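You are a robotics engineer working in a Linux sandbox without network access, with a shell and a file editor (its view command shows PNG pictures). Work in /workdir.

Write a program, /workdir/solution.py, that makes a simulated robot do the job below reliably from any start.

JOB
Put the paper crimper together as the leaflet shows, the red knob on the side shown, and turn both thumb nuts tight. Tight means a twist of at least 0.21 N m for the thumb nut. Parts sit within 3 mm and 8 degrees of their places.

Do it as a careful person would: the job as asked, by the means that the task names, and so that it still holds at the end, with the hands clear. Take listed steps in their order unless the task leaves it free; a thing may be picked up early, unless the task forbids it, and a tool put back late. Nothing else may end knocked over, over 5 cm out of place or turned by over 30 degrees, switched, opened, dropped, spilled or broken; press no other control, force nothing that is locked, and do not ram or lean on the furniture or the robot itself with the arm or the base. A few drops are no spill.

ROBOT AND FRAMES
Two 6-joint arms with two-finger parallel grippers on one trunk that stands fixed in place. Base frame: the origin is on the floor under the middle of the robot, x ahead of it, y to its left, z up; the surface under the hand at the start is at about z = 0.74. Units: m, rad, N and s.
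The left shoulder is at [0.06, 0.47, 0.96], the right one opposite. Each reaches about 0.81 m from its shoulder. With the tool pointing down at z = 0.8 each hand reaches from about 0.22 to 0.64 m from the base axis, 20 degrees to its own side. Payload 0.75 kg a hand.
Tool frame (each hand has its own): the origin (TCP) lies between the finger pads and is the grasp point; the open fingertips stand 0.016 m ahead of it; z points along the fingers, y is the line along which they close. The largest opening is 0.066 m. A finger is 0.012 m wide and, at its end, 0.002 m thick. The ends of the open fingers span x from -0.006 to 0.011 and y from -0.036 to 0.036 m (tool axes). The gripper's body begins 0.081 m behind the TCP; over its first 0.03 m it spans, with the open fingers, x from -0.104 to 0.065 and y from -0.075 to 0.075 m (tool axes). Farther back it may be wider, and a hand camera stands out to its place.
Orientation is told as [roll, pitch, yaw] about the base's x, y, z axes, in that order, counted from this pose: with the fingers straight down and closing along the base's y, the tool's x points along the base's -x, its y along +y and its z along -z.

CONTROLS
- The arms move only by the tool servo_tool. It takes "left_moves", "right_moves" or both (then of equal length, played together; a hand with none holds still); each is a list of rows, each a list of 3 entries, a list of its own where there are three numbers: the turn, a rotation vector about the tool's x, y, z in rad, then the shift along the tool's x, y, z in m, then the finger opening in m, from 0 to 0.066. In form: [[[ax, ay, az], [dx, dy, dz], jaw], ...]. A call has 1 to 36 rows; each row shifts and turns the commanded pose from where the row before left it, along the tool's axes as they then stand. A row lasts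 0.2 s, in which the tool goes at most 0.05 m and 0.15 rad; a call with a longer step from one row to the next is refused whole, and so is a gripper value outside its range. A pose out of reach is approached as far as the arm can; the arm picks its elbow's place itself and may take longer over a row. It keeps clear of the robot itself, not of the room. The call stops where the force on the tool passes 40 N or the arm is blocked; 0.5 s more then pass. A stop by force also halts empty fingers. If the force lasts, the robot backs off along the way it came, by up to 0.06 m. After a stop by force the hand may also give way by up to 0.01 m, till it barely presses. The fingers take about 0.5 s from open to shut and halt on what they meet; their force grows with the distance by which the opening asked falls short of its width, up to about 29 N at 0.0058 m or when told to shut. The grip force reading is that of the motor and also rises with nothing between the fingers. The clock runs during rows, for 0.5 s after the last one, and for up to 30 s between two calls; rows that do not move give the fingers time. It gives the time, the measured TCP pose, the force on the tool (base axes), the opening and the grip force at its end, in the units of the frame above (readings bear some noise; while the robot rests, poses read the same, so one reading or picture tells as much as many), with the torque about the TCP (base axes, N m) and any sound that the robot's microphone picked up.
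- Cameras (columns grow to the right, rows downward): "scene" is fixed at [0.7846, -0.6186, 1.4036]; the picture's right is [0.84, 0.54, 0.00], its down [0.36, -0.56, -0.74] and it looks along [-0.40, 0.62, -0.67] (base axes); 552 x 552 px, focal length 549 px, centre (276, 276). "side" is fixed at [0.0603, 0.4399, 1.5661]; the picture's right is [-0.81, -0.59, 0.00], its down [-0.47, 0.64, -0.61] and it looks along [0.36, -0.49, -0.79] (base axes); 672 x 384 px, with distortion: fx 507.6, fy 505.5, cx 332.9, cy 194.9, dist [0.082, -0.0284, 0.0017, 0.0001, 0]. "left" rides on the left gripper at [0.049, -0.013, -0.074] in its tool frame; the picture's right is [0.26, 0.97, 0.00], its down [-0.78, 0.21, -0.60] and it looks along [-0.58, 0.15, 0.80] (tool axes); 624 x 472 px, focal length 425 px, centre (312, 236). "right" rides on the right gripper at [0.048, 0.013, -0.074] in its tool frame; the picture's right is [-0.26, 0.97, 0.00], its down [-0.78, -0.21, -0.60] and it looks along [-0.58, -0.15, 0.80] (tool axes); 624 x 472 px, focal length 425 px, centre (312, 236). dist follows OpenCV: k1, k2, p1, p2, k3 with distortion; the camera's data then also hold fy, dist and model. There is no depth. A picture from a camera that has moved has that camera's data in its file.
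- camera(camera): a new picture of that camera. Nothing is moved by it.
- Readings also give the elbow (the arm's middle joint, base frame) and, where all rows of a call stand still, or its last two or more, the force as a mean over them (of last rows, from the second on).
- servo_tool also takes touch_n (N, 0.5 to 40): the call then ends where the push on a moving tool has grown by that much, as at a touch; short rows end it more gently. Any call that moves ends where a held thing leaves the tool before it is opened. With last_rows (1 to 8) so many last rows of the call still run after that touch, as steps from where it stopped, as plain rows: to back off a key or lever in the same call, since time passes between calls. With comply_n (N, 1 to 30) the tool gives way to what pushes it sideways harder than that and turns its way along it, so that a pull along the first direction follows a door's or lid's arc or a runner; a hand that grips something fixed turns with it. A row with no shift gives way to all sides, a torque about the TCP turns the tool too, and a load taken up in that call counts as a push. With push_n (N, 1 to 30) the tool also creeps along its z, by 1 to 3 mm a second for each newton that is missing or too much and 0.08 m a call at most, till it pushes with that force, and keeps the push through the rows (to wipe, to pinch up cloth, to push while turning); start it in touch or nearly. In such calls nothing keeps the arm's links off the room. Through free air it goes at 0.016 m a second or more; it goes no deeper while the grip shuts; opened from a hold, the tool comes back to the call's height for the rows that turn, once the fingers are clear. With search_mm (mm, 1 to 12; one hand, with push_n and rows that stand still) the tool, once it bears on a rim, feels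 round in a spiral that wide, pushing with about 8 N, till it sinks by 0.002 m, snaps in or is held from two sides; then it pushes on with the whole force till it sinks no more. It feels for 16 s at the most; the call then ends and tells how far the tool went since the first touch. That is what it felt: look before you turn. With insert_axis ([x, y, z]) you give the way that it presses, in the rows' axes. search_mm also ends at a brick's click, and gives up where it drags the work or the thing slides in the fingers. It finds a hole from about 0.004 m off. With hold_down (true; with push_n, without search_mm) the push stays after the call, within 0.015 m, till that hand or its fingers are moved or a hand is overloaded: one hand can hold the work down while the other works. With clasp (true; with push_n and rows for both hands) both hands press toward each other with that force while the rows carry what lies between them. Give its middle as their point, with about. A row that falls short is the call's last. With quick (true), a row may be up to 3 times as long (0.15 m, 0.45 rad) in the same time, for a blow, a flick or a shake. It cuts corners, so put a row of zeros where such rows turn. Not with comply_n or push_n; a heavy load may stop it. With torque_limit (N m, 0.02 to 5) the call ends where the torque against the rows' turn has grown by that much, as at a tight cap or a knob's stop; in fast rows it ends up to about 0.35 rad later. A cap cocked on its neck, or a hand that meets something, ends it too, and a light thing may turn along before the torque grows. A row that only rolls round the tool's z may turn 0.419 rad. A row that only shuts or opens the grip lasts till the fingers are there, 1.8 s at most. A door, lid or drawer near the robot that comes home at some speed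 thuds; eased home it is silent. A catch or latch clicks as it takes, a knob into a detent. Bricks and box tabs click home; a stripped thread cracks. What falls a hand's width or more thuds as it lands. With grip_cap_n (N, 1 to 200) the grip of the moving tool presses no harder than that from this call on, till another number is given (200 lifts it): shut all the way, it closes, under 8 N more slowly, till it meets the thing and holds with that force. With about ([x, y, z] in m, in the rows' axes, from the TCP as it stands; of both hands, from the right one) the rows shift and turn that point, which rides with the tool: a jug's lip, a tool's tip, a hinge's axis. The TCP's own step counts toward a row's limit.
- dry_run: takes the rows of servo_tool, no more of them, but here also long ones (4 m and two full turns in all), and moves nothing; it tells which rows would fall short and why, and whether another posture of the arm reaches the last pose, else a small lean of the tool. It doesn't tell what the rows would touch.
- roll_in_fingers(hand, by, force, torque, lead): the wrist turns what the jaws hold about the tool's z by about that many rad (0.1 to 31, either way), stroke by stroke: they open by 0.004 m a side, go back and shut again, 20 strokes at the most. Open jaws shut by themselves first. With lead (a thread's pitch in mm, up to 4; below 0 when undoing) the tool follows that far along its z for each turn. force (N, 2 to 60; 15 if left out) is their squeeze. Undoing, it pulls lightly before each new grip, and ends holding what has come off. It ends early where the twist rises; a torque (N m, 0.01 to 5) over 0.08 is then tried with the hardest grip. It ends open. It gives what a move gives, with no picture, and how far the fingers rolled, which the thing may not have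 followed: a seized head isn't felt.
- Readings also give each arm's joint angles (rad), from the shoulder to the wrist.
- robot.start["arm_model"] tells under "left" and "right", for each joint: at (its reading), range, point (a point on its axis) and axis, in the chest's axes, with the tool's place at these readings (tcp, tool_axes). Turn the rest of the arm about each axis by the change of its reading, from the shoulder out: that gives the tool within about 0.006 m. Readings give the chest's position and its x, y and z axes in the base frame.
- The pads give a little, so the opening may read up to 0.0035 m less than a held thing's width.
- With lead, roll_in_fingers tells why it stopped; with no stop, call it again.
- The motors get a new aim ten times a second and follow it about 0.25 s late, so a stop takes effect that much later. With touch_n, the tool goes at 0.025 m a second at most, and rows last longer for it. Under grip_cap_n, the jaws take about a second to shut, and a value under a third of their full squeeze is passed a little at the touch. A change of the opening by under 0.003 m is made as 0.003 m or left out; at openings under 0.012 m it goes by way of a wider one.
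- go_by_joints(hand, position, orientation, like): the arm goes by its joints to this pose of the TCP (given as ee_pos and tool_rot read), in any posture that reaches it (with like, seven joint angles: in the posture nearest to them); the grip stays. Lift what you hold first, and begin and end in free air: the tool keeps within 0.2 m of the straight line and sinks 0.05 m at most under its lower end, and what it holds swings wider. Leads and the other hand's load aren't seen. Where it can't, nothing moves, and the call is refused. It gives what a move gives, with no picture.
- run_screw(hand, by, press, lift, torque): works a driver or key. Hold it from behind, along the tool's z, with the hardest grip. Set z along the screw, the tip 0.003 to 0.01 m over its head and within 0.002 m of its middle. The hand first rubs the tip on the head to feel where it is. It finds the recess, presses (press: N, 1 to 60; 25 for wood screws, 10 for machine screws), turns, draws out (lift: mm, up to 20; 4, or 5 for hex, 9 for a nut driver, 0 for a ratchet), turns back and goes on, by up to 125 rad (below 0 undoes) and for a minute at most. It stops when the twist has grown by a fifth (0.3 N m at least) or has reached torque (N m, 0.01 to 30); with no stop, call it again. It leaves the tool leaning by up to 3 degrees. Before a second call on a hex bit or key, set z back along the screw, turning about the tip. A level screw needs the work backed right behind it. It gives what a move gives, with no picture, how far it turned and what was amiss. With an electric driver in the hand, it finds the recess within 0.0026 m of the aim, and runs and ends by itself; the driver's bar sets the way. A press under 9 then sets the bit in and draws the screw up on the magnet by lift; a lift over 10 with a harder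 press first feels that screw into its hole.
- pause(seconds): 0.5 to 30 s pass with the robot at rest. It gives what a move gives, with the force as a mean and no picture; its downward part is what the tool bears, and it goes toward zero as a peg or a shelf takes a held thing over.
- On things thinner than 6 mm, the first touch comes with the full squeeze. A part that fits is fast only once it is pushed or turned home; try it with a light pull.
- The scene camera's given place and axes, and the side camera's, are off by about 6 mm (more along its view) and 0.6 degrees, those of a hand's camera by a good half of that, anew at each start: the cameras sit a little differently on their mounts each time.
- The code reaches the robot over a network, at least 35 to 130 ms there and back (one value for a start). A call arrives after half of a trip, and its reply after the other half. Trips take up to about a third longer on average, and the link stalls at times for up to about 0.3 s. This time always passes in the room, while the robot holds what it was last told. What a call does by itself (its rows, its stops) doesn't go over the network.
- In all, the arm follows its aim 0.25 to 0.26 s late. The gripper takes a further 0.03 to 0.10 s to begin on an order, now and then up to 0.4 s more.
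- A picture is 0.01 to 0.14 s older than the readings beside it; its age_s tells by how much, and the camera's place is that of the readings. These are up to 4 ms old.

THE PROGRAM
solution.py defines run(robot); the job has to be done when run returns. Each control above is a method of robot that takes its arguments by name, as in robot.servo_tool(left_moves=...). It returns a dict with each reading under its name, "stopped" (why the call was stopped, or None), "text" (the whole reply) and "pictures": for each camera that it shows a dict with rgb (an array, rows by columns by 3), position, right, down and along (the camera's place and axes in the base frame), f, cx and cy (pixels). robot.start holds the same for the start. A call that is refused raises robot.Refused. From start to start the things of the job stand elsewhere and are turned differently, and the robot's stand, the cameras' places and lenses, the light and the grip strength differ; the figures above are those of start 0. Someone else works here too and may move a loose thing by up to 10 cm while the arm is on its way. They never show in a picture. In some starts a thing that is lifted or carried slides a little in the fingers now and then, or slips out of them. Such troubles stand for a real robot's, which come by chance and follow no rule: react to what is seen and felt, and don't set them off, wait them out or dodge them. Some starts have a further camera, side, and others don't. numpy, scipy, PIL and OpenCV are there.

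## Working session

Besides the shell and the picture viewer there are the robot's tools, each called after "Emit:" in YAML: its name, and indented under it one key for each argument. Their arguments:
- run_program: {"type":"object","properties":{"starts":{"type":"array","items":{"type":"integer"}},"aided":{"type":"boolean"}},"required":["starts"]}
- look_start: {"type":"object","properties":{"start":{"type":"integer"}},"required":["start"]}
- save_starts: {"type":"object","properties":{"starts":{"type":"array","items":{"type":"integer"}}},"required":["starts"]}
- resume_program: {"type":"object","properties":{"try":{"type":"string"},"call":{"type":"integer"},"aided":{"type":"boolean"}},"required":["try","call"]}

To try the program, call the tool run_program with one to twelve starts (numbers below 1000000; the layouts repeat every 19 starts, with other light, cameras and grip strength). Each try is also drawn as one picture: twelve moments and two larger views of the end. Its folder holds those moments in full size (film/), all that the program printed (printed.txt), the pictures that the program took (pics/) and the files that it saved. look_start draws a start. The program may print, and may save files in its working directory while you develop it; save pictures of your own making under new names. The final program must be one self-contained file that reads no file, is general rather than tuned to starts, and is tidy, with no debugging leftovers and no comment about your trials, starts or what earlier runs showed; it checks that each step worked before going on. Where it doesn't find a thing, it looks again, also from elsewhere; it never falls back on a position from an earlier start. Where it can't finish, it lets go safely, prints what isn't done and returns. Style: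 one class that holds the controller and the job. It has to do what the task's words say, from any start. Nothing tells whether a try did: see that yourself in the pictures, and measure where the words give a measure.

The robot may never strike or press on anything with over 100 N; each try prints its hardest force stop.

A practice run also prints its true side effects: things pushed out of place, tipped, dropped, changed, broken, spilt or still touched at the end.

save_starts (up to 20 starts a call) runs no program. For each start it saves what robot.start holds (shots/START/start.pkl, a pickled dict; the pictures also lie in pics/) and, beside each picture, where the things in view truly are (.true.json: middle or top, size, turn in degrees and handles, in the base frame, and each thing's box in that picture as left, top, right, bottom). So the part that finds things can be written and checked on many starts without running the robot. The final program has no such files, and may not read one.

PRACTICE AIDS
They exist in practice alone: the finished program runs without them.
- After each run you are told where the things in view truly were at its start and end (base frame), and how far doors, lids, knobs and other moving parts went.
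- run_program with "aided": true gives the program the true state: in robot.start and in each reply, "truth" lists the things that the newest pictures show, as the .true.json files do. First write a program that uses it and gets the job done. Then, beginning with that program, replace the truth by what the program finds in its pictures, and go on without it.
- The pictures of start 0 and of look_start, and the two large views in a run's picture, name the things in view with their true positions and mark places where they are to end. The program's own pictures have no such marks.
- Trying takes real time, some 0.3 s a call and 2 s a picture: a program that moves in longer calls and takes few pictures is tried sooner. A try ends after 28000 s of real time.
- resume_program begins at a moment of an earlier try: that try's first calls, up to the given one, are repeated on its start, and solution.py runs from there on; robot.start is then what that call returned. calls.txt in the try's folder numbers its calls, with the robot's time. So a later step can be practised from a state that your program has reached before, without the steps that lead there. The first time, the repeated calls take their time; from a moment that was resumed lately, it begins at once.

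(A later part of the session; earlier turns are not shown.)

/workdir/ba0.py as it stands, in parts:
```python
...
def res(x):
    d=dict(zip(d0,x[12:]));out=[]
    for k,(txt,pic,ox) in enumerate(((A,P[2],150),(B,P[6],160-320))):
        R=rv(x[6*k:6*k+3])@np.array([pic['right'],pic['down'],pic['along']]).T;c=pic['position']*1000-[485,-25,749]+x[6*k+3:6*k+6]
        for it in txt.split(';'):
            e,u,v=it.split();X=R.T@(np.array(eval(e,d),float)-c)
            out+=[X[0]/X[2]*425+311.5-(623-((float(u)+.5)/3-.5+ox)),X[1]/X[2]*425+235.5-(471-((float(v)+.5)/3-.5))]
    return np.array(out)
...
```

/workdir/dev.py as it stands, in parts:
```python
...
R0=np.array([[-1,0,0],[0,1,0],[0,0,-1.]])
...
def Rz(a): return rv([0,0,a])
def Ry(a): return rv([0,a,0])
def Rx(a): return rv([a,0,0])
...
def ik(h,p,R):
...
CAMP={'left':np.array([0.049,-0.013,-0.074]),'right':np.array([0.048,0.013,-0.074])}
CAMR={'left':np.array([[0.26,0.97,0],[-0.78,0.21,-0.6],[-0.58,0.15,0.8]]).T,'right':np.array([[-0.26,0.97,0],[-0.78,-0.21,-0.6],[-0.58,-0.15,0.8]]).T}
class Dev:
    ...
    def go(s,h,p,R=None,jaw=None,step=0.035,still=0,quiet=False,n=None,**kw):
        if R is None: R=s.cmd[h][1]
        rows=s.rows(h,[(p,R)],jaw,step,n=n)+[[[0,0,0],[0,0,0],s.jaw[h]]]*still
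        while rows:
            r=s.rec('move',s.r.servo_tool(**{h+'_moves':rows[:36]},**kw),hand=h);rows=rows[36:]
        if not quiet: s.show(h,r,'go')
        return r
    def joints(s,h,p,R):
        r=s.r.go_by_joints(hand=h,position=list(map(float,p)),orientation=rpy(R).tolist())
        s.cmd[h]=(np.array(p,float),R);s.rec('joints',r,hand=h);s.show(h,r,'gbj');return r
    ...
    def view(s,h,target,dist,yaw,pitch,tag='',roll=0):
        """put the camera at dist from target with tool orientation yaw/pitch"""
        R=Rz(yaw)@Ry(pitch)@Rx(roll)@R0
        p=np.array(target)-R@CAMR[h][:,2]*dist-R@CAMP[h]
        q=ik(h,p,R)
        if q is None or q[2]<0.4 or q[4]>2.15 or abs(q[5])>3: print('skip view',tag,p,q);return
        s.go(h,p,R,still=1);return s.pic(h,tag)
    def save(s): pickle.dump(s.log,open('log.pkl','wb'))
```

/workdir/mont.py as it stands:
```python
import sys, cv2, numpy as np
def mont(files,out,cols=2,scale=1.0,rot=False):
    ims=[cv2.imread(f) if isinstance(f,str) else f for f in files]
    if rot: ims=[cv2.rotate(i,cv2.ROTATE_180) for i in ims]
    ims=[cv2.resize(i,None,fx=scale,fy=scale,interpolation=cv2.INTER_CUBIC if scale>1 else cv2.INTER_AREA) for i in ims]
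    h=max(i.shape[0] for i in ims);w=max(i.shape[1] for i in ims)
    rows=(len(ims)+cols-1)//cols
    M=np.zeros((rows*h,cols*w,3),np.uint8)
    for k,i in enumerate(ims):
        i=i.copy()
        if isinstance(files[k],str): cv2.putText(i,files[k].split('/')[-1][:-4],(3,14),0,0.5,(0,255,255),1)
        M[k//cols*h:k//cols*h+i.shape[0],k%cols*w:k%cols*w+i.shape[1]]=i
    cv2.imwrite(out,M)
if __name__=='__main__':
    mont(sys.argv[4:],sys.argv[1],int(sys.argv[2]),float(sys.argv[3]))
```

```bash
cd /workdir
mkdir -p src; cat > src/10_geom.py <<'E'
MM = 1e-3
X, Y, Z = np.eye(3)


def unit(v):
    return np.asarray(v, float) / np.linalg.norm(v)


def turn(vector):
    """Rotation matrix of a rotation vector."""
    return cv2.Rodrigues(np.asarray(vector, float))[0]


def turn_vector(rotation):
    return Rotation.from_matrix(rotation).as_rotvec()


def pose(place=(0, 0, 0), rotation=None):
    result = np.eye(4)
    result[:3, 3] = place
    if rotation is not None:
        result[:3, :3] = rotation
    return result


def inv(t):
    return pose(-t[:3, :3].T @ t[:3, 3], t[:3, :3].T)


def apply(t, points):
    return np.asarray(points, float) @ t[:3, :3].T + t[:3, 3]


def skew(v):
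    return np.array([[0, -v[2], v[1]], [v[2], 0, -v[0]], [-v[1], v[0], 0.0]])


def screw(twist):
    """Pose reached by following a twist (shift, turn) for unit time."""
    angle = max(np.linalg.norm(twist[3:]), 1e-6)
    k = skew(twist[3:])
    v = np.eye(3) + (1 - np.cos(angle)) / angle**2 * k + (angle - np.sin(angle)) / angle**3 * k @ k
    return pose(v @ twist[:3], turn(twist[3:]))


def adjoint(t):
    """Carries a twist from the frame of pose t into the frame that t is given in."""
    r = t[:3, :3]
    return np.block([[r, skew(t[:3, 3]) @ r], [np.zeros((3, 3)), r]])


def difference(a, b):
    """Shift and turn, in the common frame, that lead from pose a to pose b."""
    return np.r_[b[:3, 3] - a[:3, 3], turn_vector(b[:3, :3] @ a[:3, :3].T)]


def displaced(t, step):
    return pose(t[:3, 3] + step[:3], turn(step[3:]) @ t[:3, :3])


def between(a, b, share):
    return displaced(a, share * difference(a, b))


def spread(shift_mm, turn_deg):
    """Square root of a pose covariance with independent axes."""
    return np.diag(np.r_[np.broadcast_to(shift_mm, 3) * MM, np.radians(np.broadcast_to(turn_deg, 3))])
E
cat > src/20_shape.py <<'E'
class Shape:
    """A rigid thing made of convex pieces (point sets in mm), with the rims of its holes."""

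    def __init__(self, pieces, rims=()):
        planes, starts, edges = [], [], []
        self.pieces = [np.asarray(piece, float) * MM for piece in pieces]
        for points in self.pieces:
            hull = ConvexHull(points)
            faces, face = np.unique(hull.equations.round(6) + 0.0, axis=0, return_inverse=True)
            starts.append(sum(map(len, planes)))
            planes.append(faces)
            for i, corners in enumerate(hull.simplices):
                for k, j in enumerate(hull.neighbors[i]):
                    if j > i and face[i] != face[j]:
                        a, b = points[np.delete(corners, k)]
                        n, m = faces[face[i], :3], faces[face[j], :3]
                        edges.append(np.r_[a, b, n, m, n @ m < 0.8])
        for ring, normal in rims:
            for a, b in zip(ring * MM, np.roll(ring, 1, axis=0) * MM):
                edges.append(np.r_[a, b, normal, normal, 1])
        self.planes, self.starts, self.edges = np.vstack(planes), np.array(starts), np.array(edges)

    def hides(self, eye, points, margin):
        """Which points the shape, grown by the margin, hides from the eye."""
        height = self.planes[:, :3] @ eye + self.planes[:, 3] - margin
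        rate = ((points - eye) @ self.planes[:, :3].T).astype(np.float32)
        rate[rate == 0] = 1e-12
        reach = -height.astype(np.float32) / rate
        enter = np.maximum.reduceat(np.where(rate < 0, reach, 0), self.starts, axis=1)
        leave = np.minimum.reduceat(np.where(rate > 0, reach, 1), self.starts, axis=1)
        return (enter < leave).any(axis=1)

    def distance(self, points):
        """A lower bound of each point's distance from the shape, negative inside it."""
        heights = points @ self.planes[:, :3].T + self.planes[:, 3]
        return np.maximum.reduceat(heights, self.starts, axis=1).min(axis=1)

    def outline(self, eye, spacing):
        """Points on the edges that show from the eye, an angle apart, and the edges' directions."""
        a, b, n, m, sharp = np.split(self.edges, [3, 6, 9, 12], axis=1)
        first, second = ((eye - a) * n).sum(1) > 0, ((eye - a) * m).sum(1) > 0
        shown = (first != second) | (first & (sharp[:, 0] > 0))
        a, b = a[shown], b[shown]
        rays = [(p - eye) / np.linalg.norm(p - eye, axis=1, keepdims=True) for p in (a, b)]
        ends = np.r_[0, np.cumsum(np.linalg.norm(rays[0] - rays[1], axis=1) + 1e-9)]
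        at = np.interp(np.arange(spacing / 2, ends[-1], spacing), ends, np.arange(len(ends)))
        index = at.astype(int)
        along = (b - a)[index]
        points = a[index] + (at - index)[:, None] * along
        free = ~self.hides(eye, points, -0.12 * MM)
        return points[free], (along / np.linalg.norm(along, axis=1, keepdims=True))[free]


def box(xs, ys, zs):
    return np.array([(x, y, z) for x in xs for y in ys for z in zs], float)


def ring(radius, z, x=0.0, y=0.0, sides=24):
    angle = np.arange(sides) * 2 * np.pi / sides
    return np.c_[x + radius * np.cos(angle), y + radius * np.sin(angle), np.full(sides, z)]


def lathe(profile, x=0.0, y=0.0, sides=24):
    """A body of revolution about z from (radius, z) pairs."""
    return np.vstack([ring(radius, z, x, y, sides) for radius, z in profile])


def rounded_box(xs, ys, zs, radius):
    steps = np.radians([0, 30, 60, 90])
    ball = np.array([(np.cos(u) * np.cos(v), np.sin(u) * np.cos(v), np.sin(v)) for u in steps for v in steps])
    middle = np.mean([xs, ys, zs], axis=1)
    corners = box(xs, ys, zs)
    signs = np.sign(corners - middle)
    return np.vstack([c + s * radius * (ball - 1) for c, s in zip(corners, signs)])
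E
cat > src/30_fit.py <<'E'
class Picture:
    """A camera picture with a pinhole model and edge measures."""

    DIRECTIONS = 8

    def __init__(self, data):
        self.rgb = np.ascontiguousarray(data["rgb"])
        self.focal = np.array([data["f"], data.get("fy", data["f"])], float)
        self.centre = np.array([data["cx"], data["cy"]], float) - 0.5
        axes = np.c_[data["right"], data["down"], data["along"]]
        self.told = pose(data["position"], Rotation.from_matrix(axes).as_matrix())
        self.size = np.array(self.rgb.shape[1::-1])
        self.tone = cv2.GaussianBlur(np.sqrt(self.rgb.astype(np.float32) + 12), (0, 0), 0.7)
        self.maps = {}

    def project(self, points):
        """Pixels of points given in the camera's frame."""
        return points[..., :2] / np.maximum(points[..., 2:], 1e-3) * self.focal + self.centre

    def rays(self, pixels):
        flat = (np.asarray(pixels, float) - self.centre) / self.focal
        return np.concatenate([flat, np.ones(flat.shape[:-1] + (1,))], axis=-1)

    def holds(self, pixels, border=3):
        return ((pixels >= border) & (pixels < self.size - 1 - border)).all(axis=-1)

    def edge_map(self, blur):
        """For each edge direction, how much more edge there is near each pixel than round about."""
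        if 0 not in self.maps:
            gx = cv2.Sobel(self.tone, -1, 1, 0, scale=1 / 8)
            gy = cv2.Sobel(self.tone, -1, 0, 1, scale=1 / 8)
            xx, yy, xy = (gx * gx).sum(2), (gy * gy).sum(2), (gx * gy).sum(2)
            xx, yy, xy = (cv2.GaussianBlur(m, (0, 0), 0.8) for m in (xx, yy, xy))
            power = np.hypot(xx - yy, 2 * xy)
            heading = np.arctan2(2 * xy, xx - yy)
            strength = power / (power + 0.25**2)
            self.maps[0] = [strength * np.exp(3 * (np.cos(heading - 2 * np.pi * k / self.DIRECTIONS) - 1))
                            for k in range(self.DIRECTIONS)]
        if blur not in self.maps:
            kernel = np.ones((blur | 1, blur | 1), np.uint8)
            near = [cv2.GaussianBlur(cv2.dilate(m, kernel), (0, 0), blur / 2) for m in self.maps[0]]
            self.maps[blur] = np.array([m - 0.6 * cv2.blur(m, (6 * blur + 9,) * 2) for m in near])
        return self.maps[blur]

    def nearest_edges(self, pixels, normals, sigma):
        """Offset along each normal to the likeliest edge, and that edge's strength from 0 to 1."""
        offsets = np.arange(-np.ceil(2.5 * sigma) - 2, np.ceil(2.5 * sigma) + 2.1, 0.5)
        line = pixels[:, None] + offsets[None, :, None] * normals[:, None]
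        across = normals[:, None, ::-1] * [1, -1]
        profile = sum(cv2.remap(self.tone, (line + k * across).astype(np.float32), None, cv2.INTER_LINEAR,
                                borderMode=cv2.BORDER_REPLICATE) for k in (-1.5, 0, 1.5)) / 3
        slope = np.linalg.norm(profile[:, 2:] - profile[:, :-2], axis=2)
        left, middle, right = slope[:, :-2], slope[:, 1:-1], slope[:, 2:]
        strength = np.where((middle > left) & (middle >= right), middle**2 / (middle**2 + 0.2**2), 0)
        place = offsets[2:-2] + 0.25 * (right - left) / np.maximum(2 * middle - left - right, 1e-6)
        liking = strength * (1 + 0.3 * np.minimum(middle, 2)) * np.exp(-0.5 * (offsets[2:-2] / sigma) ** 2)
        best = np.arange(len(pixels)), liking.argmax(axis=1)
        return np.where(strength[best] > 0, place[best], 0), strength[best]


class Sight:
    """A picture, its camera's pose in some frame, and the (shape, pose, margin) things that may be in the way."""

    def __init__(self, picture, camera, screens=()):
        self.picture, self.camera, self.screens = picture, camera, list(screens)

    def outline(self, shape, where, spacing):
        """The visible edge points of a shape at a pose, some pixels apart, and their directions."""
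        eye = self.camera[:3, 3]
        points, along = shape.outline(apply(inv(where), eye), spacing / self.picture.focal[0])
        seen = apply(inv(self.camera) @ where, points)
        keep = (seen[:, 2] > 0.02) & self.picture.holds(self.picture.project(seen))
        points, along = points[keep], along[keep]
        for screen, at, margin in self.screens:
            if len(points):
                keep = ~screen.hides(apply(inv(at), eye), apply(inv(at) @ where, points), margin)
                points, along = points[keep], along[keep]
        return points, along

    def linearise(self, where, points, along):
        """Pixels, edge normals and the pixels' change with a twist in the shape's frame."""
        to_camera = inv(self.camera) @ where
        p = apply(to_camera, points)
        change = np.zeros((len(p), 2, 3))
        change[:, 0, 0] = change[:, 1, 1] = 1
        change[:, :, 2] = -p[:, :2] / p[:, 2:]
        change = (change * self.picture.focal[:, None] / p[:, 2:, None]) @ to_camera[:3, :3]
        tangent = np.einsum("nij,nj->ni", change, along)
        normals = tangent[:, ::-1] * [1, -1] / (np.linalg.norm(tangent, axis=1, keepdims=True) + 1e-9)
        return self.picture.project(p), normals, np.concatenate([change, np.cross(points[:, None], change)], axis=2)


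class Fit(NamedTuple):
    pose: np.ndarray
    match: float  # share of the outline that lies on an edge of the picture
    count: int  # number of outline points
    doubt: np.ndarray  # covariance of the twist in the shape's frame
    strain: float  # distance from the guess, in units of its spread


def likely_starts(shape, guess, basis, sights, spacing, keep):
    """Samples poses round the guess and returns the few whose outline meets most edges."""
    random = np.random.default_rng(0)
    parts = []
    for sight in sights:
        points, along = sight.outline(shape, guess, spacing)
        step = len(points) // 220 + 1
        if len(points):
            pixels, normals, change = sight.linearise(guess, points[::step], along[::step])
            heading = np.arctan2(normals[:, 1], normals[:, 0]) / np.pi * Picture.DIRECTIONS
            parts.append((sight.picture, pixels, np.round(heading).astype(int) % Picture.DIRECTIONS, change @ basis))
    if not parts:
        return [np.zeros(basis.shape[1])]
    moves = np.vstack([part[3] for part in parts])
    sizes, axes = np.linalg.eigh(np.einsum("nik,nil->kl", moves, moves) / len(moves))
    sizes = np.sqrt(np.maximum(sizes, 1e-12))

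    def score(samples, blur):
        total = 0
        for picture, pixels, heading, move in parts:
            at = (pixels[:, :, None] + 0.5 + move @ samples.T).astype(np.int32)
            u, v = np.clip(at[:, 0], 0, picture.size[0] - 1), np.clip(at[:, 1], 0, picture.size[1] - 1)
            total = total + (picture.edge_map(blur)[heading[:, None], v, u] * (u == at[:, 0]) * (v == at[:, 1])).sum(0)
        return total / len(moves) - 0.003 * (samples**2).sum(1)

    samples = 1.2 * random.normal(size=(3000, len(sizes)))
    samples[0] = 0
    for blur in [b for b in (10, 5) if sizes[-1] > 2.5 * b] + [2, 2]:
        best = samples[np.argsort(-score(samples, blur))[:60]]
        jitter = random.normal(size=(1500, len(sizes))) * np.minimum(0.6, 0.6 * blur / sizes)
        samples = np.vstack([best, np.tile(best, (25, 1)) + jitter @ axes.T])
    starts = []
    for sample in samples[np.argsort(-score(samples, 2))[:300]]:
        if all(np.linalg.norm((sample - other) @ axes * sizes) > 3.5 for other in starts) and len(starts) < keep:
            starts.append(sample)
    return starts


def refine(shape, guess, basis, sights, spacing, start):
    """Draws the shape's outline onto the nearest edges, by robust least squares."""
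    x = start.copy()
    for round_, sigma in enumerate((2.5, 2.0, 1.5, 1.2, 1.0, 0.8, 0.8)):
        where = guess @ screw(basis @ x)
        if round_ in (0, 3):
            outlines = [(sight, *sight.outline(shape, where, spacing)) for sight in sights]
            outlines = [outline for outline in outlines if len(outline[1])]
        if not outlines:
            return Fit(guess, 0.0, 0, basis @ basis.T, 0.0)
        rows, gaps, strengths = [], [], []
        for sight, points, along in outlines:
            pixels, normals, change = sight.linearise(where, points, along)
            gap, strength = sight.picture.nearest_edges(pixels, normals, sigma)
            rows.append(np.einsum("ni,nij->nj", normals, change) @ basis)
            gaps.append(gap)
            strengths.append(strength)
        rows, gaps, strengths = np.vstack(rows), np.concatenate(gaps), np.concatenate(strengths)
        step = np.zeros(len(x))
        for _ in range(3):
            weight = strengths / (1 + ((gaps - rows @ step) / (0.7 * sigma)) ** 2) ** 2
            information = rows.T @ (rows * weight[:, None]) * 0.25 + np.eye(len(x))
            step = np.linalg.solve(information, rows.T @ (weight * gaps) * 0.25 - x)
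        x += step
    match = np.mean(np.minimum(strengths / 0.6, 1) * np.exp(-0.5 * ((gaps - rows @ step) / 0.8) ** 2))
    doubt = basis @ np.linalg.inv(information) @ basis.T
    return Fit(guess @ screw(basis @ x), float(match), len(gaps), doubt, float(np.linalg.norm(x)))


def fit(shape, guess, basis, sights, spacing=4.0, tries=3):
    """The pose of a shape that best explains the pictures; the basis spans the guess's likely error."""
    starts = likely_starts(shape, guess, basis, sights, spacing, tries)
    return max((refine(shape, guess, basis, sights, spacing, start) for start in starts),
               key=lambda found: found.match - 0.002 * found.strain**2)
E
cat > src/00_head.py <<'E'
"""Puts the paper crimper together as its leaflet shows and tightens both thumb nuts."""
from typing import NamedTuple

import cv2
import numpy as np
from scipy.optimize import least_squares
from scipy.spatial import ConvexHull
from scipy.spatial.transform import Rotation
E
cat > lib.py <<'E'
"""dev: load src/*.py into this namespace"""
import glob as _g, os as _o
for _f in sorted(_g.glob('/workdir/src/*.py')):
    exec(compile(open(_f).read(),_f,'exec'))
import pickle
def draw(sight,shape,where,im=None,s=2,col=(0,0,255),spacing=2):
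    if im is None: im=cv2.resize(sight.picture.rgb[:,:,::-1],None,fx=s,fy=s,interpolation=cv2.INTER_CUBIC)
    p,a=sight.outline(shape,where,spacing)
    for u in sight.picture.project(apply(inv(sight.camera)@where,p)):
        cv2.circle(im,tuple(np.round(((u+.5)*s-.5)*16).astype(int).tolist()),8,col,-1,cv2.LINE_AA,4)
    return im
def f1(a,k=1): return '['+' '.join(('%.'+str(k)+'f')%x for x in np.ravel(a))+']'
def fd(d): return f1(d[:3]*1000)+f1(np.degrees(d[3:]),2)
E
cat > t1.py <<'E'
from lib import *
from mont import mont
import time
FD=dict(W=26,S=6.5,Yi=52.5,Yo=64,H=95,Zb=14,Zs=34,Xs=17,Xp=-54,Yp=30,Zp=42,Zq=52,X0=-80,C=3,Cz=3,Rb=4,Rs=3,Rp=7,Rq=2.6,Zt=118,Tz=2.5,Tr=1.5,Qz=2,Qr=1.3)
def frame(W,S,Yi,Yo,H,Zb,Zs,Xs,Xp,Yp,Zp,Zq,X0,C,Cz,Rb,Rs,Rp,Rq,Zt,Tz,Tr,Qz,Qr):
    P=[rounded_box((X0,X0+125),(-75,75),(0,Zb),Rb)]
    for s in(1,-1):
        ys=(s*Yi,s*Yo)
        P.append(box((-S,S),ys,(Zb,Zs)))
        for k in(1,-1):
            P.append(np.vstack([box((k*S,k*W),ys,(Zb,H-Cz)),box((k*(S+C),k*W),ys,(H,))]))
        P.append(lathe([(Rs,H),(Rs,Zt-Tz),(Tr,Zt)],-s*Xs,s*(Yi+Yo)/2))
        P.append(lathe([(Rp,Zb),(Rp,Zp)],Xp,s*Yp))
        P.append(lathe([(Rq,Zp),(Rq,Zq-Qz),(Qr,Zq)],Xp,s*Yp))
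    return Shape(P)
if __name__=='__main__':
    F=frame(**FD);print(len(F.planes),len(F.edges))
    L=pickle.load(open('runs/004_start0/log.pkl','rb'))
    ims=[];out=[]
    for l in L:
        if l['kind']=='pic' and l['tag']=='frame':
            t=time.time()
            pic=Picture(l['r']['pictures'][l['cam']]);s=Sight(pic,pic.told)
            g=pose([.485,-.025,.749])
            f=fit(F,g,adjoint(inv(g)@pic.told)@spread(6,2.5),[s],tries=4)
            cam=g@inv(f.pose)@pic.told
            print(l['cam'],'%.2f'%f.match,f.count,'%.1f'%f.strain,fd(difference(pic.told,cam)),'%.2fs'%(time.time()-t))
            ims.append(draw(s,F,f.pose,s=1,spacing=3));out.append((pic,f.pose))
    mont(ims,'v/a.png',4,0.75,True)
    pickle.dump(out,open('/tmp/fr.pkl','wb'))
E
python3 t1.py
```

```text
406 924
left 0.64 788 2.5 [-9.0 -6.8 -0.5][-0.10 -3.23 -2.26] 0.49s
left 0.72 894 2.2 [-7.1 -5.2 -0.2][1.57 -3.44 -1.63] 0.37s
left 0.77 858 2.3 [-7.0 -5.4 -0.1][1.59 -3.57 -1.64] 0.45s
left 0.68 800 2.9 [-10.8 -9.8 1.5][-0.43 -3.37 -1.68] 0.43s
right 0.71 822 2.0 [6.1 -2.7 2.4][-1.88 0.19 3.47] 0.28s
right 0.73 880 1.8 [4.9 0.5 0.6][-1.28 0.01 3.76] 0.47s
right 0.78 848 1.8 [4.6 0.7 1.4][-1.32 0.23 3.89] 0.37s
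right 0.69 708 1.9 [6.1 -4.4 1.7][-1.08 0.52 3.20] 0.35s
right 0.61 858 1.8 [4.4 -3.2 4.4][-1.85 0.83 2.68] 0.44s
right 0.70 853 1.8 [4.7 -3.0 4.1][-2.44 0.10 2.61] 0.33s
right 0.79 752 1.6 [3.6 2.5 1.4][-1.37 0.73 3.25] 0.36s
```

View /workdir/v/a.png

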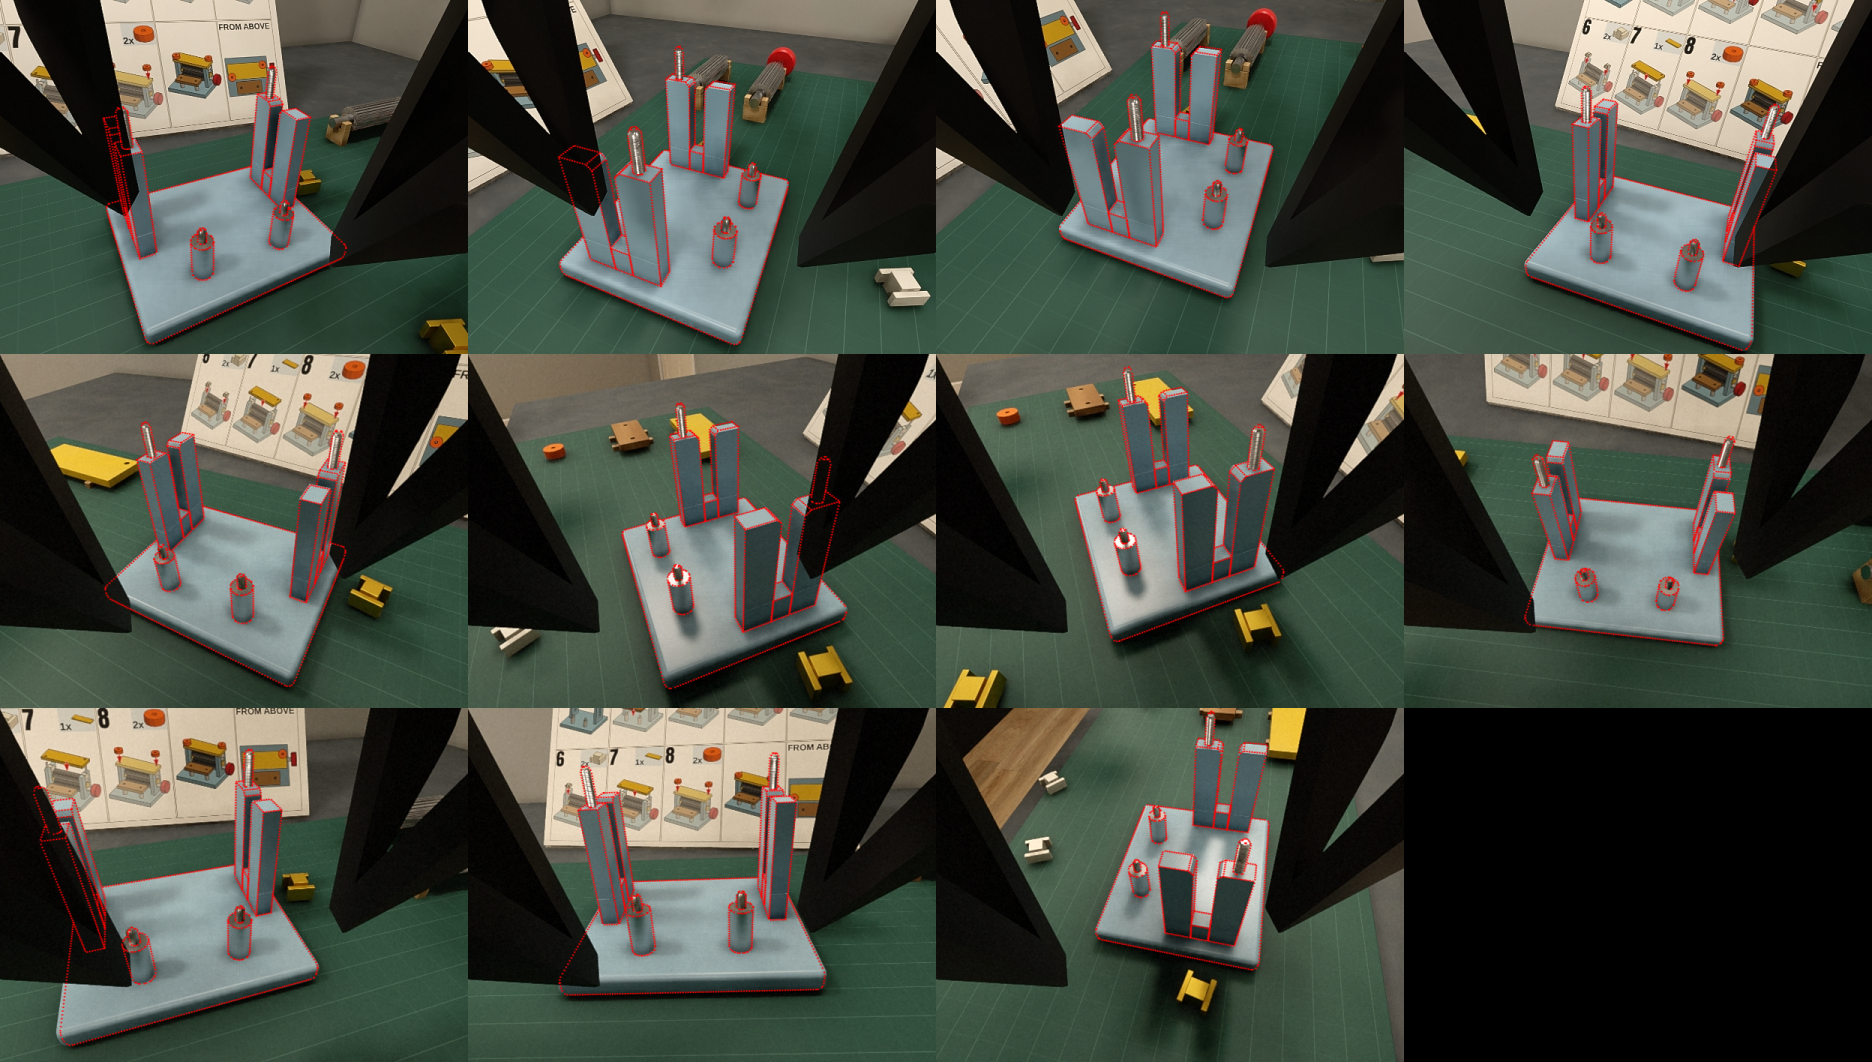

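```bash
cd /workdir
python3 - <<'E'
import re
s=open('/workdir/src/20_shape.py').read()
s=s.replace("""        self.planes, self.starts, self.edges = np.vstack(planes), np.array(starts), np.array(edges)
""","""        self.planes, self.starts, edges = np.vstack(planes), np.array(starts), np.array(edges)
        middle, n, m = (edges[:, :3] + edges[:, 3:6]) / 2, edges[:, 6:9] * 0.05 * MM, edges[:, 9:12] * 0.05 * MM
        before, beside, beyond = (self.distance(middle + step) < 0 for step in (n - m, m - n, n + m))
        square = np.abs((n * m).sum(1)) < 1e-12
        self.edges = edges[~(square & (before != beside) & ~beyond)]  # not the seams between flush pieces
""")
open('/workdir/src/20_shape.py','w').write(s)
s=open('/workdir/t1.py').read()
s=s.replace("""            P.append(np.vstack([box((k*S,k*W),ys,(Zb,H-Cz))""","""            P.append(box((k*S,k*W),ys,(Zb,Zs)))
            P.append(np.vstack([box((k*S,k*W),ys,(Zs,H-Cz))""")
open('/workdir/t1.py','w').write(s)
E
cat > caldim.py <<'E'
from lib import *
from scipy.spatial import cKDTree
def caldim(build,dims,free,obs,iters=5,sig0=1.5,prior=2.0,verbose=True):
    """obs: list of [sights, pose, basis, (optional shape transform fn)]"""
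    dims=dict(dims);d0=dict(dims)
    for it in range(iters):
        sig=max(0.8,sig0*0.75**it)
        S=build(**dims);h=0.15
        Sd=[build(**{**dims,k:dims[k]+h}) for k in free]
        nb=[o[2].shape[1] for o in obs];off=np.r_[0,np.cumsum(nb)]+len(free)
        A=[];G=[];W=[]
        for i,o in enumerate(obs):
            for s in o[0]:
                p,a=s.outline(S,o[1],2.5)
                if not len(p): continue
                px,n,ch=s.linearise(o[1],p,a);g,st=s.picture.nearest_edges(px,n,sig)
                J=np.zeros((len(p),off[-1]));J[:,off[i]:off[i+1]]=np.einsum('ni,nij->nj',n,ch)@o[2]
                eye=apply(inv(o[1]),s.camera[:3,3])
                for k,S2 in enumerate(Sd):
                    e=S2.edges;aa,bb,n1,n2=e[:,:3],e[:,3:6],e[:,6:9],e[:,9:12]
                    f,sn=((eye-aa)*n1).sum(1)>0,((eye-aa)*n2).sum(1)>0
                    sh=(f!=sn)|(f&(e[:,12]>0));aa,bb=aa[sh],bb[sh];u=bb-aa;L=np.linalg.norm(u,axis=1);u=u/L[:,None]
                    t=np.clip(p@u.T-(aa*u).sum(1),0,L);q=aa[None]+t[...,None]*u[None]
                    dd=np.linalg.norm(q-p[:,None],axis=2)+(1-np.abs(a@u.T))*2e-3
                    j=dd.argmin(1);q=q[np.arange(len(p)),j];ok=dd[np.arange(len(p)),j]<4e-4
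                    J[:,k]=np.einsum('ni,nij,nj->n',n,ch[:,:,:3],q-p)/h*ok
                A.append(J);G.append(g);W.append(st)
        A=np.vstack(A);G=np.concatenate(G);W=np.concatenate(W);x=np.zeros(off[-1])
        P=np.r_[np.full(len(free),1/prior**2),np.ones(off[-1]-len(free))];x0=np.r_[[dims[k]-d0[k] for k in free],np.zeros(off[-1]-len(free))]
        for _ in range(4):
            w=W/(1+((G-A@x)/(0.7*sig))**2)**2*.25;H=A.T@(A*w[:,None])+np.diag(P);x=np.linalg.solve(H,A.T@(w*G)-P*x0)
        for k,n in enumerate(free): dims[n]+=x[k]
        for i,o in enumerate(obs): o[1]=o[1]@screw(o[2]@x[off[i]:off[i+1]])
        m=np.mean(np.minimum(W/.6,1)*np.exp(-.5*((G-A@x)/.8)**2))
    sd=np.sqrt(np.diag(np.linalg.inv(H)))
    if verbose: print('match %.3f rms %.2f'%(m,np.sqrt((w*(G-A@x)**2).sum()/w.sum())),', '.join('%s=%.2f(%.2f)'%(k,dims[k],sd[i]) for i,k in enumerate(free)))
    return dims
E
cat > t2.py <<'E'
from caldim import *
from t1 import frame,FD
L=pickle.load(open('runs/004_start0/log.pkl','rb'));F=frame(**FD);obs=[]
for l in L:
    if l['kind']=='pic' and l['tag']=='frame':
        pic=Picture(l['r']['pictures'][l['cam']]);s=Sight(pic,pic.told);g=pose([.485,-.025,.749])
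        f=fit(F,g,adjoint(inv(g)@pic.told)@spread(6,2.5),[s],tries=4);obs.append([[s],f.pose,spread(5,2)])
d=caldim(frame,FD,list(FD),obs,6)
E
python3 t2.py
cat > solution.py <<'E'
import sys; sys.path.insert(0,'/workdir')
from dev import *
np.set_printoptions(precision=4,suppress=True,linewidth=200)
def run(robot):
    d=Dev(robot);T={}
    for t in robot.start['truth']: T.setdefault(t['name'],[]).append(np.array(t['centre']))
    d.show=lambda *a:None
    print(time.time())
    rng=np.random.default_rng(1)
    home={'left':[0.28,0.38,1.0],'right':[0.28,-0.38,1.0]}
    for h in home: d.joints(h,home[h],R0)
    F=np.array([t['centre'] for t in d.pic('scene') and d.log[-1]['r']['truth'] if t['name']=='crimper frame'][0])
    for h,sg in(('left',-1),('right',1)):
        n=0
        while n<14:
            yaw=sg*rng.uniform(-0.4,1.9);pitch=rng.uniform(-0.6,0.25);roll=rng.uniform(-0.4,0.4);dist=rng.uniform(0.2,0.36)
            R=Rz(yaw)@Ry(pitch)@Rx(roll)@R0
            p=F+rng.normal(size=3)*0.015-R@CAMR[h][:,2]*dist-R@CAMP[h];q=ik(h,p,R)
            if q is None or q[2]<0.45 or q[4]>2.1 or abs(q[5])>2.5 or p[2]<0.91 or sg*p[1]>0.08 or p[0]<0.2: continue
            d.go(h,p,R,step=0.045);d.pic(h,'frame');n+=1
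        for k in range(10):
            p=p+rng.normal(size=3)*[.002,.002,.004]
            d.go(h,p,R);d.pic(h,'small')
        d.go(h,home[h],R0)
        for j in(0.066,0.05,0.035,0.02,0.008,0.0):
            d.go(h,[0.42,-0.3*sg,1.02],Ry(-1.0)@R0,jaw=j,still=3);d.pic(h,'jaw')
        d.go(h,home[h],R0,jaw=0.066)
    h='left'
    for nm in('feed plate','crimper bridge'):
        for yaw,pitch,dist in((0,0,.17),(-1.2,0,.17),(-.6,-.4,.17),(0.9,0,.17)): d.view(h,T[nm][0],dist,yaw,pitch,nm)
    nut=max(T['thumb nut'],key=lambda c:c[1])
    for yaw,pitch,dist in((0,0,.145),(-1.2,-.2,.155),(-.6,0.3,.14)): d.view(h,nut,dist,yaw,pitch,'nut')
    d.go(h,home[h],R0)
    d.save();print(time.time())
E
```

```text
match 0.865 rms 0.20 W=26.00(0.05), S=6.38(0.04), Yi=51.95(0.07), Yo=63.94(0.08), H=93.66(0.15), Zb=14.32(0.18), Zs=34.10(0.18), Xs=17.11(0.07), Xp=-54.04(0.08), Yp=29.97(0.05), Zp=41.13(0.15), Zq=51.10(0.21), X0=-80.02(0.08), C=1.88(0.10), Cz=3.18(0.48), Rb=4.16(0.22), Rs=2.83(0.05), Rp=6.92(0.04), Rq=2.80(0.07), Zt=116.63(0.26), Tz=2.24(0.26), Tr=0.81(0.28), Qz=1.95(0.46), Qr=1.53(0.13)
```

Emit:
run_program:
  starts: [0,3,10]
  aided: true

```text
start 0: the program crashed; ended at 3 s after 3 calls; force stops 0; side effects: none; picture: runs/008_start0/film.png
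truly, at the start (base frame, m): roller with red knob middle [0.469, -0.3, 0.777], turned -90.0 degrees; plain roller middle [0.554, -0.285, 0.777], turned -90.0 degrees; brass spacer block middle [0.328, -0.103, 0.758], turned -23.0 degrees; nylon pressure block middle [0.289, 0.073, 0.757], turned 144.0 degrees; brass spacer block middle [0.49, -0.126, 0.758], turned -10.0 degrees; nylon pressure block middle [0.32, -0.025, 0.757], turned -65.0 degrees; crimper bridge middle [0.55, 0.235, 0.761], turned -90.0 degrees; feed plate middle [0.455, 0.285, 0.762], turned -90.0 degrees; thumb nut middle [0.346, 0.287, 0.756], turned -79.0 degrees; thumb nut middle [0.312, -0.375, 0.756], turned 123.0 degrees; crimper frame middle [0.468, -0.025, 0.808], turned -90.0 degrees; crimper project board middle [0.45, -0.025, 0.759], turned -90.0 degrees
truly, at the end (base frame, m): roller with red knob middle [0.469, -0.3, 0.777], turned -90.0 degrees; plain roller middle [0.554, -0.285, 0.777], turned -90.0 degrees; brass spacer block middle [0.328, -0.103, 0.758], turned -23.0 degrees; nylon pressure block middle [0.289, 0.073, 0.757], turned 144.0 degrees; brass spacer block middle [0.49, -0.126, 0.758], turned -10.0 degrees; nylon pressure block middle [0.32, -0.025, 0.757], turned -65.0 degrees; crimper bridge middle [0.55, 0.235, 0.761], turned -90.0 degrees; feed plate middle [0.455, 0.285, 0.762], turned -90.0 degrees; thumb nut middle [0.346, 0.287, 0.756], turned -79.0 degrees; thumb nut middle [0.312, -0.375, 0.756], turned 123.0 degrees
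1798261427.5106971
Traceback (most recent call last):
  File "solution.py", line 12, in run
    F=np.array([t['centre'] for t in d.pic('scene') and d.log[-1]['r']['truth'] if t['name']=='crimper frame'][0])
               ~~~~~~~~~~~~~~~~~~~~~~~~~~~~~~~~~~~~~~~~~~~~~~~~~~~~~~~~~~~~~~~~~~~~~~~~~~~~~~~~~~~~~~~~~~~~~~~^^^
IndexError: list index out of range

start 3: the program ran to its end; ended at 147 s after 150 calls; force stops 0; side effects: none; picture: runs/008_start3/film.png
truly, at the start (base frame, m): roller with red knob middle [0.469, -0.2, 0.777], turned -90.0 degrees; plain roller middle [0.554, -0.185, 0.777], turned -90.0 degrees; brass spacer block middle [0.291, 0.18, 0.758], turned -27.0 degrees; nylon pressure block middle [0.321, 0.231, 0.757], turned -64.0 degrees; brass spacer block middle [0.305, -0.019, 0.758], turned 119.0 degrees; nylon pressure block middle [0.287, 0.092, 0.757], turned -24.0 degrees; crimper bridge middle [0.55, 0.335, 0.761], turned -90.0 degrees; feed plate middle [0.455, 0.385, 0.762], turned -90.0 degrees; thumb nut middle [0.343, 0.441, 0.756], turned -95.0 degrees; thumb nut middle [0.324, -0.31, 0.756], turned -17.0 degrees; crimper frame middle [0.467, 0.075, 0.808], turned -90.0 degrees; crimper project board middle [0.45, 0.075, 0.759], turned -90.0 degrees
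truly, at the end (base frame, m): roller with red knob middle [0.469, -0.2, 0.777], turned -90.0 degrees; plain roller middle [0.554, -0.185, 0.777], turned -90.0 degrees; brass spacer block middle [0.291, 0.18, 0.758], turned -27.0 degrees; nylon pressure block middle [0.321, 0.231, 0.757], turned -64.0 degrees; brass spacer block middle [0.305, -0.019, 0.758], turned 119.0 degrees; nylon pressure block middle [0.287, 0.092, 0.757], turned -24.0 degrees; crimper bridge middle [0.55, 0.335, 0.761], turned -90.0 degrees; feed plate middle [0.455, 0.385, 0.762], turned -91.0 degrees; thumb nut middle [0.343, 0.441, 0.756], turned -95.0 degrees; thumb nut middle [0.324, -0.31, 0.756], turned -17.0 degrees; crimper frame middle [0.467, 0.075, 0.808], turned -90.0 degrees; crimper project board middle [0.45, 0.075, 0.759], turned -90.0 degrees
1798261427.8691244
1798261590.9865277

start 10: the program crashed; ended at 4 s after 3 calls; force stops 0; side effects: none; picture: runs/008_start10/film.png
truly, at the start (base frame, m): roller with red knob middle [0.569, -0.3, 0.777], turned -90.0 degrees; plain roller middle [0.654, -0.285, 0.777], turned -90.0 degrees; brass spacer block middle [0.411, -0.143, 0.758], turned 61.0 degrees; nylon pressure block middle [0.437, -0.099, 0.757], turned -22.0 degrees; brass spacer block middle [0.393, -0.296, 0.758], turned -180.0 degrees; nylon pressure block middle [0.429, -0.026, 0.757], turned 72.0 degrees; crimper bridge middle [0.65, 0.235, 0.761], turned -90.0 degrees; feed plate middle [0.555, 0.285, 0.762], turned -90.0 degrees; thumb nut middle [0.406, 0.336, 0.756], turned 68.0 degrees; thumb nut middle [0.418, -0.383, 0.756], turned -51.0 degrees; crimper frame middle [0.568, -0.025, 0.808], turned -90.0 degrees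; crimper project board middle [0.55, -0.025, 0.759], turned -90.0 degrees
truly, at the end (base frame, m): roller with red knob middle [0.569, -0.3, 0.777], turned -90.0 degrees; plain roller middle [0.654, -0.285, 0.777], turned -90.0 degrees; brass spacer block middle [0.411, -0.143, 0.758], turned 61.0 degrees; nylon pressure block middle [0.437, -0.099, 0.757], turned -22.0 degrees; brass spacer block middle [0.393, -0.296, 0.758], turned -180.0 degrees; nylon pressure block middle [0.429, -0.026, 0.757], turned 72.0 degrees; crimper bridge middle [0.65, 0.235, 0.761], turned -90.0 degrees; feed plate middle [0.555, 0.285, 0.762], turned -90.0 degrees; thumb nut middle [0.406, 0.336, 0.756], turned 68.0 degrees; thumb nut middle [0.418, -0.383, 0.756], turned -51.0 degrees
1798261430.8233585
Traceback (most recent call last):
  File "solution.py", line 12, in run
    F=np.array([t['centre'] for t in d.pic('scene') and d.log[-1]['r']['truth'] if t['name']=='crimper frame'][0])
               ~~~~~~~~~~~~~~~~~~~~~~~~~~~~~~~~~~~~~~~~~~~~~~~~~~~~~~~~~~~~~~~~~~~~~~~~~~~~~~~~~~~~~~~~~~~~~~~^^^
IndexError: list index out of range
```

```bash
cd /workdir; sed -i "s/^    F=np.array.*/    F=T['crimper frame'][0]/" solution.py
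```

```text
(no output)
```

Emit:
run_program:
  starts: [0,10,19,6]
  aided: true

```text
start 0: the program ran to its end; ended at 143 s after 149 calls; force stops 0; side effects: none; picture: runs/009_start0/film.png
truly, at the start (base frame, m): roller with red knob middle [0.469, -0.3, 0.777], turned -90.0 degrees; plain roller middle [0.554, -0.285, 0.777], turned -90.0 degrees; brass spacer block middle [0.328, -0.103, 0.758], turned -23.0 degrees; nylon pressure block middle [0.289, 0.073, 0.757], turned 144.0 degrees; brass spacer block middle [0.49, -0.126, 0.758], turned -10.0 degrees; nylon pressure block middle [0.32, -0.025, 0.757], turned -65.0 degrees; crimper bridge middle [0.55, 0.235, 0.761], turned -90.0 degrees; feed plate middle [0.455, 0.285, 0.762], turned -90.0 degrees; thumb nut middle [0.346, 0.287, 0.756], turned -79.0 degrees; thumb nut middle [0.312, -0.375, 0.756], turned 123.0 degrees; crimper frame middle [0.468, -0.025, 0.808], turned -90.0 degrees; crimper project board middle [0.45, -0.025, 0.759], turned -90.0 degrees
truly, at the end (base frame, m): roller with red knob middle [0.469, -0.3, 0.777], turned -90.0 degrees; plain roller middle [0.554, -0.285, 0.777], turned -90.0 degrees; brass spacer block middle [0.328, -0.103, 0.758], turned -23.0 degrees; nylon pressure block middle [0.289, 0.073, 0.757], turned 144.0 degrees; brass spacer block middle [0.49, -0.126, 0.758], turned -10.0 degrees; nylon pressure block middle [0.32, -0.025, 0.757], turned -65.0 degrees; crimper bridge middle [0.55, 0.235, 0.761], turned -90.0 degrees; feed plate middle [0.459, 0.274, 0.762], turned -103.0 degrees; thumb nut middle [0.345, 0.218, 0.756], turned -82.0 degrees; thumb nut middle [0.312, -0.375, 0.756], turned 123.0 degrees
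1798261643.81414
1798261822.6247714

start 10: the program ran to its end; ended at 135 s after 147 calls; force stops 0; side effects: none; picture: runs/009_start10/film.png
truly, at the start (base frame, m): roller with red knob middle [0.569, -0.3, 0.777], turned -90.0 degrees; plain roller middle [0.654, -0.285, 0.777], turned -90.0 degrees; brass spacer block middle [0.411, -0.143, 0.758], turned 61.0 degrees; nylon pressure block middle [0.437, -0.099, 0.757], turned -22.0 degrees; brass spacer block middle [0.393, -0.296, 0.758], turned -180.0 degrees; nylon pressure block middle [0.429, -0.026, 0.757], turned 72.0 degrees; crimper bridge middle [0.65, 0.235, 0.761], turned -90.0 degrees; feed plate middle [0.555, 0.285, 0.762], turned -90.0 degrees; thumb nut middle [0.406, 0.336, 0.756], turned 68.0 degrees; thumb nut middle [0.418, -0.383, 0.756], turned -51.0 degrees; crimper frame middle [0.568, -0.025, 0.808], turned -90.0 degrees; crimper project board middle [0.55, -0.025, 0.759], turned -90.0 degrees
truly, at the end (base frame, m): roller with red knob middle [0.569, -0.3, 0.777], turned -90.0 degrees; plain roller middle [0.654, -0.285, 0.777], turned -90.0 degrees; brass spacer block middle [0.411, -0.143, 0.758], turned 61.0 degrees; nylon pressure block middle [0.437, -0.099, 0.757], turned -22.0 degrees; brass spacer block middle [0.393, -0.296, 0.758], turned -180.0 degrees; nylon pressure block middle [0.429, -0.026, 0.757], turned 72.0 degrees; crimper bridge middle [0.65, 0.235, 0.761], turned -90.0 degrees; feed plate middle [0.503, 0.284, 0.754], turned -93.0 degrees; thumb nut middle [0.406, 0.336, 0.756], turned 68.0 degrees; thumb nut middle [0.418, -0.383, 0.756], turned -51.0 degrees; crimper frame middle [0.567, -0.025, 0.808], turned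 -90.0 degrees; crimper project board middle [0.55, -0.025, 0.759], turned -90.0 degrees; crimper leaflet middle [0.909, -0.1, 0.873], turned -78.0 degrees
1798261645.0843434
skip view crimper bridge [0.629  0.1884 0.823 ] None
1798261819.7916787

start 19: the program ran to its end; ended at 154 s after 149 calls; force stops 0; side effects: none; picture: runs/009_start19/film.png
truly, at the start (base frame, m): roller with red knob middle [0.469, -0.3, 0.777], turned -90.0 degrees; plain roller middle [0.554, -0.285, 0.777], turned -90.0 degrees; brass spacer block middle [0.328, -0.103, 0.758], turned -23.0 degrees; nylon pressure block middle [0.289, 0.073, 0.757], turned 144.0 degrees; brass spacer block middle [0.49, -0.126, 0.758], turned -10.0 degrees; nylon pressure block middle [0.32, -0.025, 0.757], turned -65.0 degrees; crimper bridge middle [0.55, 0.235, 0.761], turned -90.0 degrees; feed plate middle [0.455, 0.285, 0.762], turned -90.0 degrees; thumb nut middle [0.346, 0.287, 0.756], turned -79.0 degrees; thumb nut middle [0.312, -0.375, 0.756], turned 123.0 degrees; crimper frame middle [0.468, -0.025, 0.808], turned -90.0 degrees; crimper project board middle [0.45, -0.025, 0.759], turned -90.0 degrees; crimper leaflet middle [0.766, -0.025, 0.873], turned -98.0 degrees
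truly, at the end (base frame, m): roller with red knob middle [0.469, -0.3, 0.777], turned -90.0 degrees; plain roller middle [0.554, -0.285, 0.777], turned -90.0 degrees; brass spacer block middle [0.328, -0.103, 0.758], turned -23.0 degrees; nylon pressure block middle [0.289, 0.073, 0.757], turned 144.0 degrees; brass spacer block middle [0.49, -0.126, 0.758], turned -10.0 degrees; nylon pressure block middle [0.32, -0.025, 0.757], turned -65.0 degrees; crimper bridge middle [0.55, 0.235, 0.761], turned -90.0 degrees; feed plate middle [0.46, 0.275, 0.762], turned -107.0 degrees; thumb nut middle [0.346, 0.287, 0.756], turned -79.0 degrees; thumb nut middle [0.312, -0.375, 0.756], turned 123.0 degrees
1798261640.959624
1798261824.026295

start 6: the program ran to its end; ended at 137 s after 149 calls; force stops 0; side effects: none; picture: runs/009_start6/film.png
truly, at the start (base frame, m): roller with red knob middle [0.519, -0.3, 0.777], turned -90.0 degrees; plain roller middle [0.604, -0.285, 0.777], turned -90.0 degrees; brass spacer block middle [0.332, -0.039, 0.758], turned -100.0 degrees; nylon pressure block middle [0.334, -0.118, 0.757], turned 180.0 degrees; brass spacer block middle [0.363, -0.282, 0.758], turned -43.0 degrees; nylon pressure block middle [0.349, 0.13, 0.757], turned -60.0 degrees; crimper bridge middle [0.6, 0.235, 0.761], turned -90.0 degrees; feed plate middle [0.505, 0.285, 0.762], turned -90.0 degrees; thumb nut middle [0.353, 0.347, 0.756], turned -125.0 degrees; thumb nut middle [0.385, -0.382, 0.756], turned -8.0 degrees; crimper frame middle [0.518, -0.025, 0.808], turned -90.0 degrees; crimper project board middle [0.5, -0.025, 0.759], turned -90.0 degrees
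truly, at the end (base frame, m): roller with red knob middle [0.519, -0.3, 0.777], turned -90.0 degrees; plain roller middle [0.604, -0.285, 0.777], turned -90.0 degrees; brass spacer block middle [0.332, -0.039, 0.758], turned -100.0 degrees; nylon pressure block middle [0.334, -0.118, 0.757], turned 180.0 degrees; brass spacer block middle [0.363, -0.282, 0.758], turned -43.0 degrees; nylon pressure block middle [0.349, 0.13, 0.757], turned -60.0 degrees; crimper bridge middle [0.6, 0.235, 0.761], turned -90.0 degrees; feed plate middle [0.504, 0.275, 0.762], turned -85.0 degrees; thumb nut middle [0.353, 0.347, 0.756], turned -125.0 degrees; thumb nut middle [0.385, -0.382, 0.756], turned -8.0 degrees
1798261642.7955847
1798261816.1052818
```

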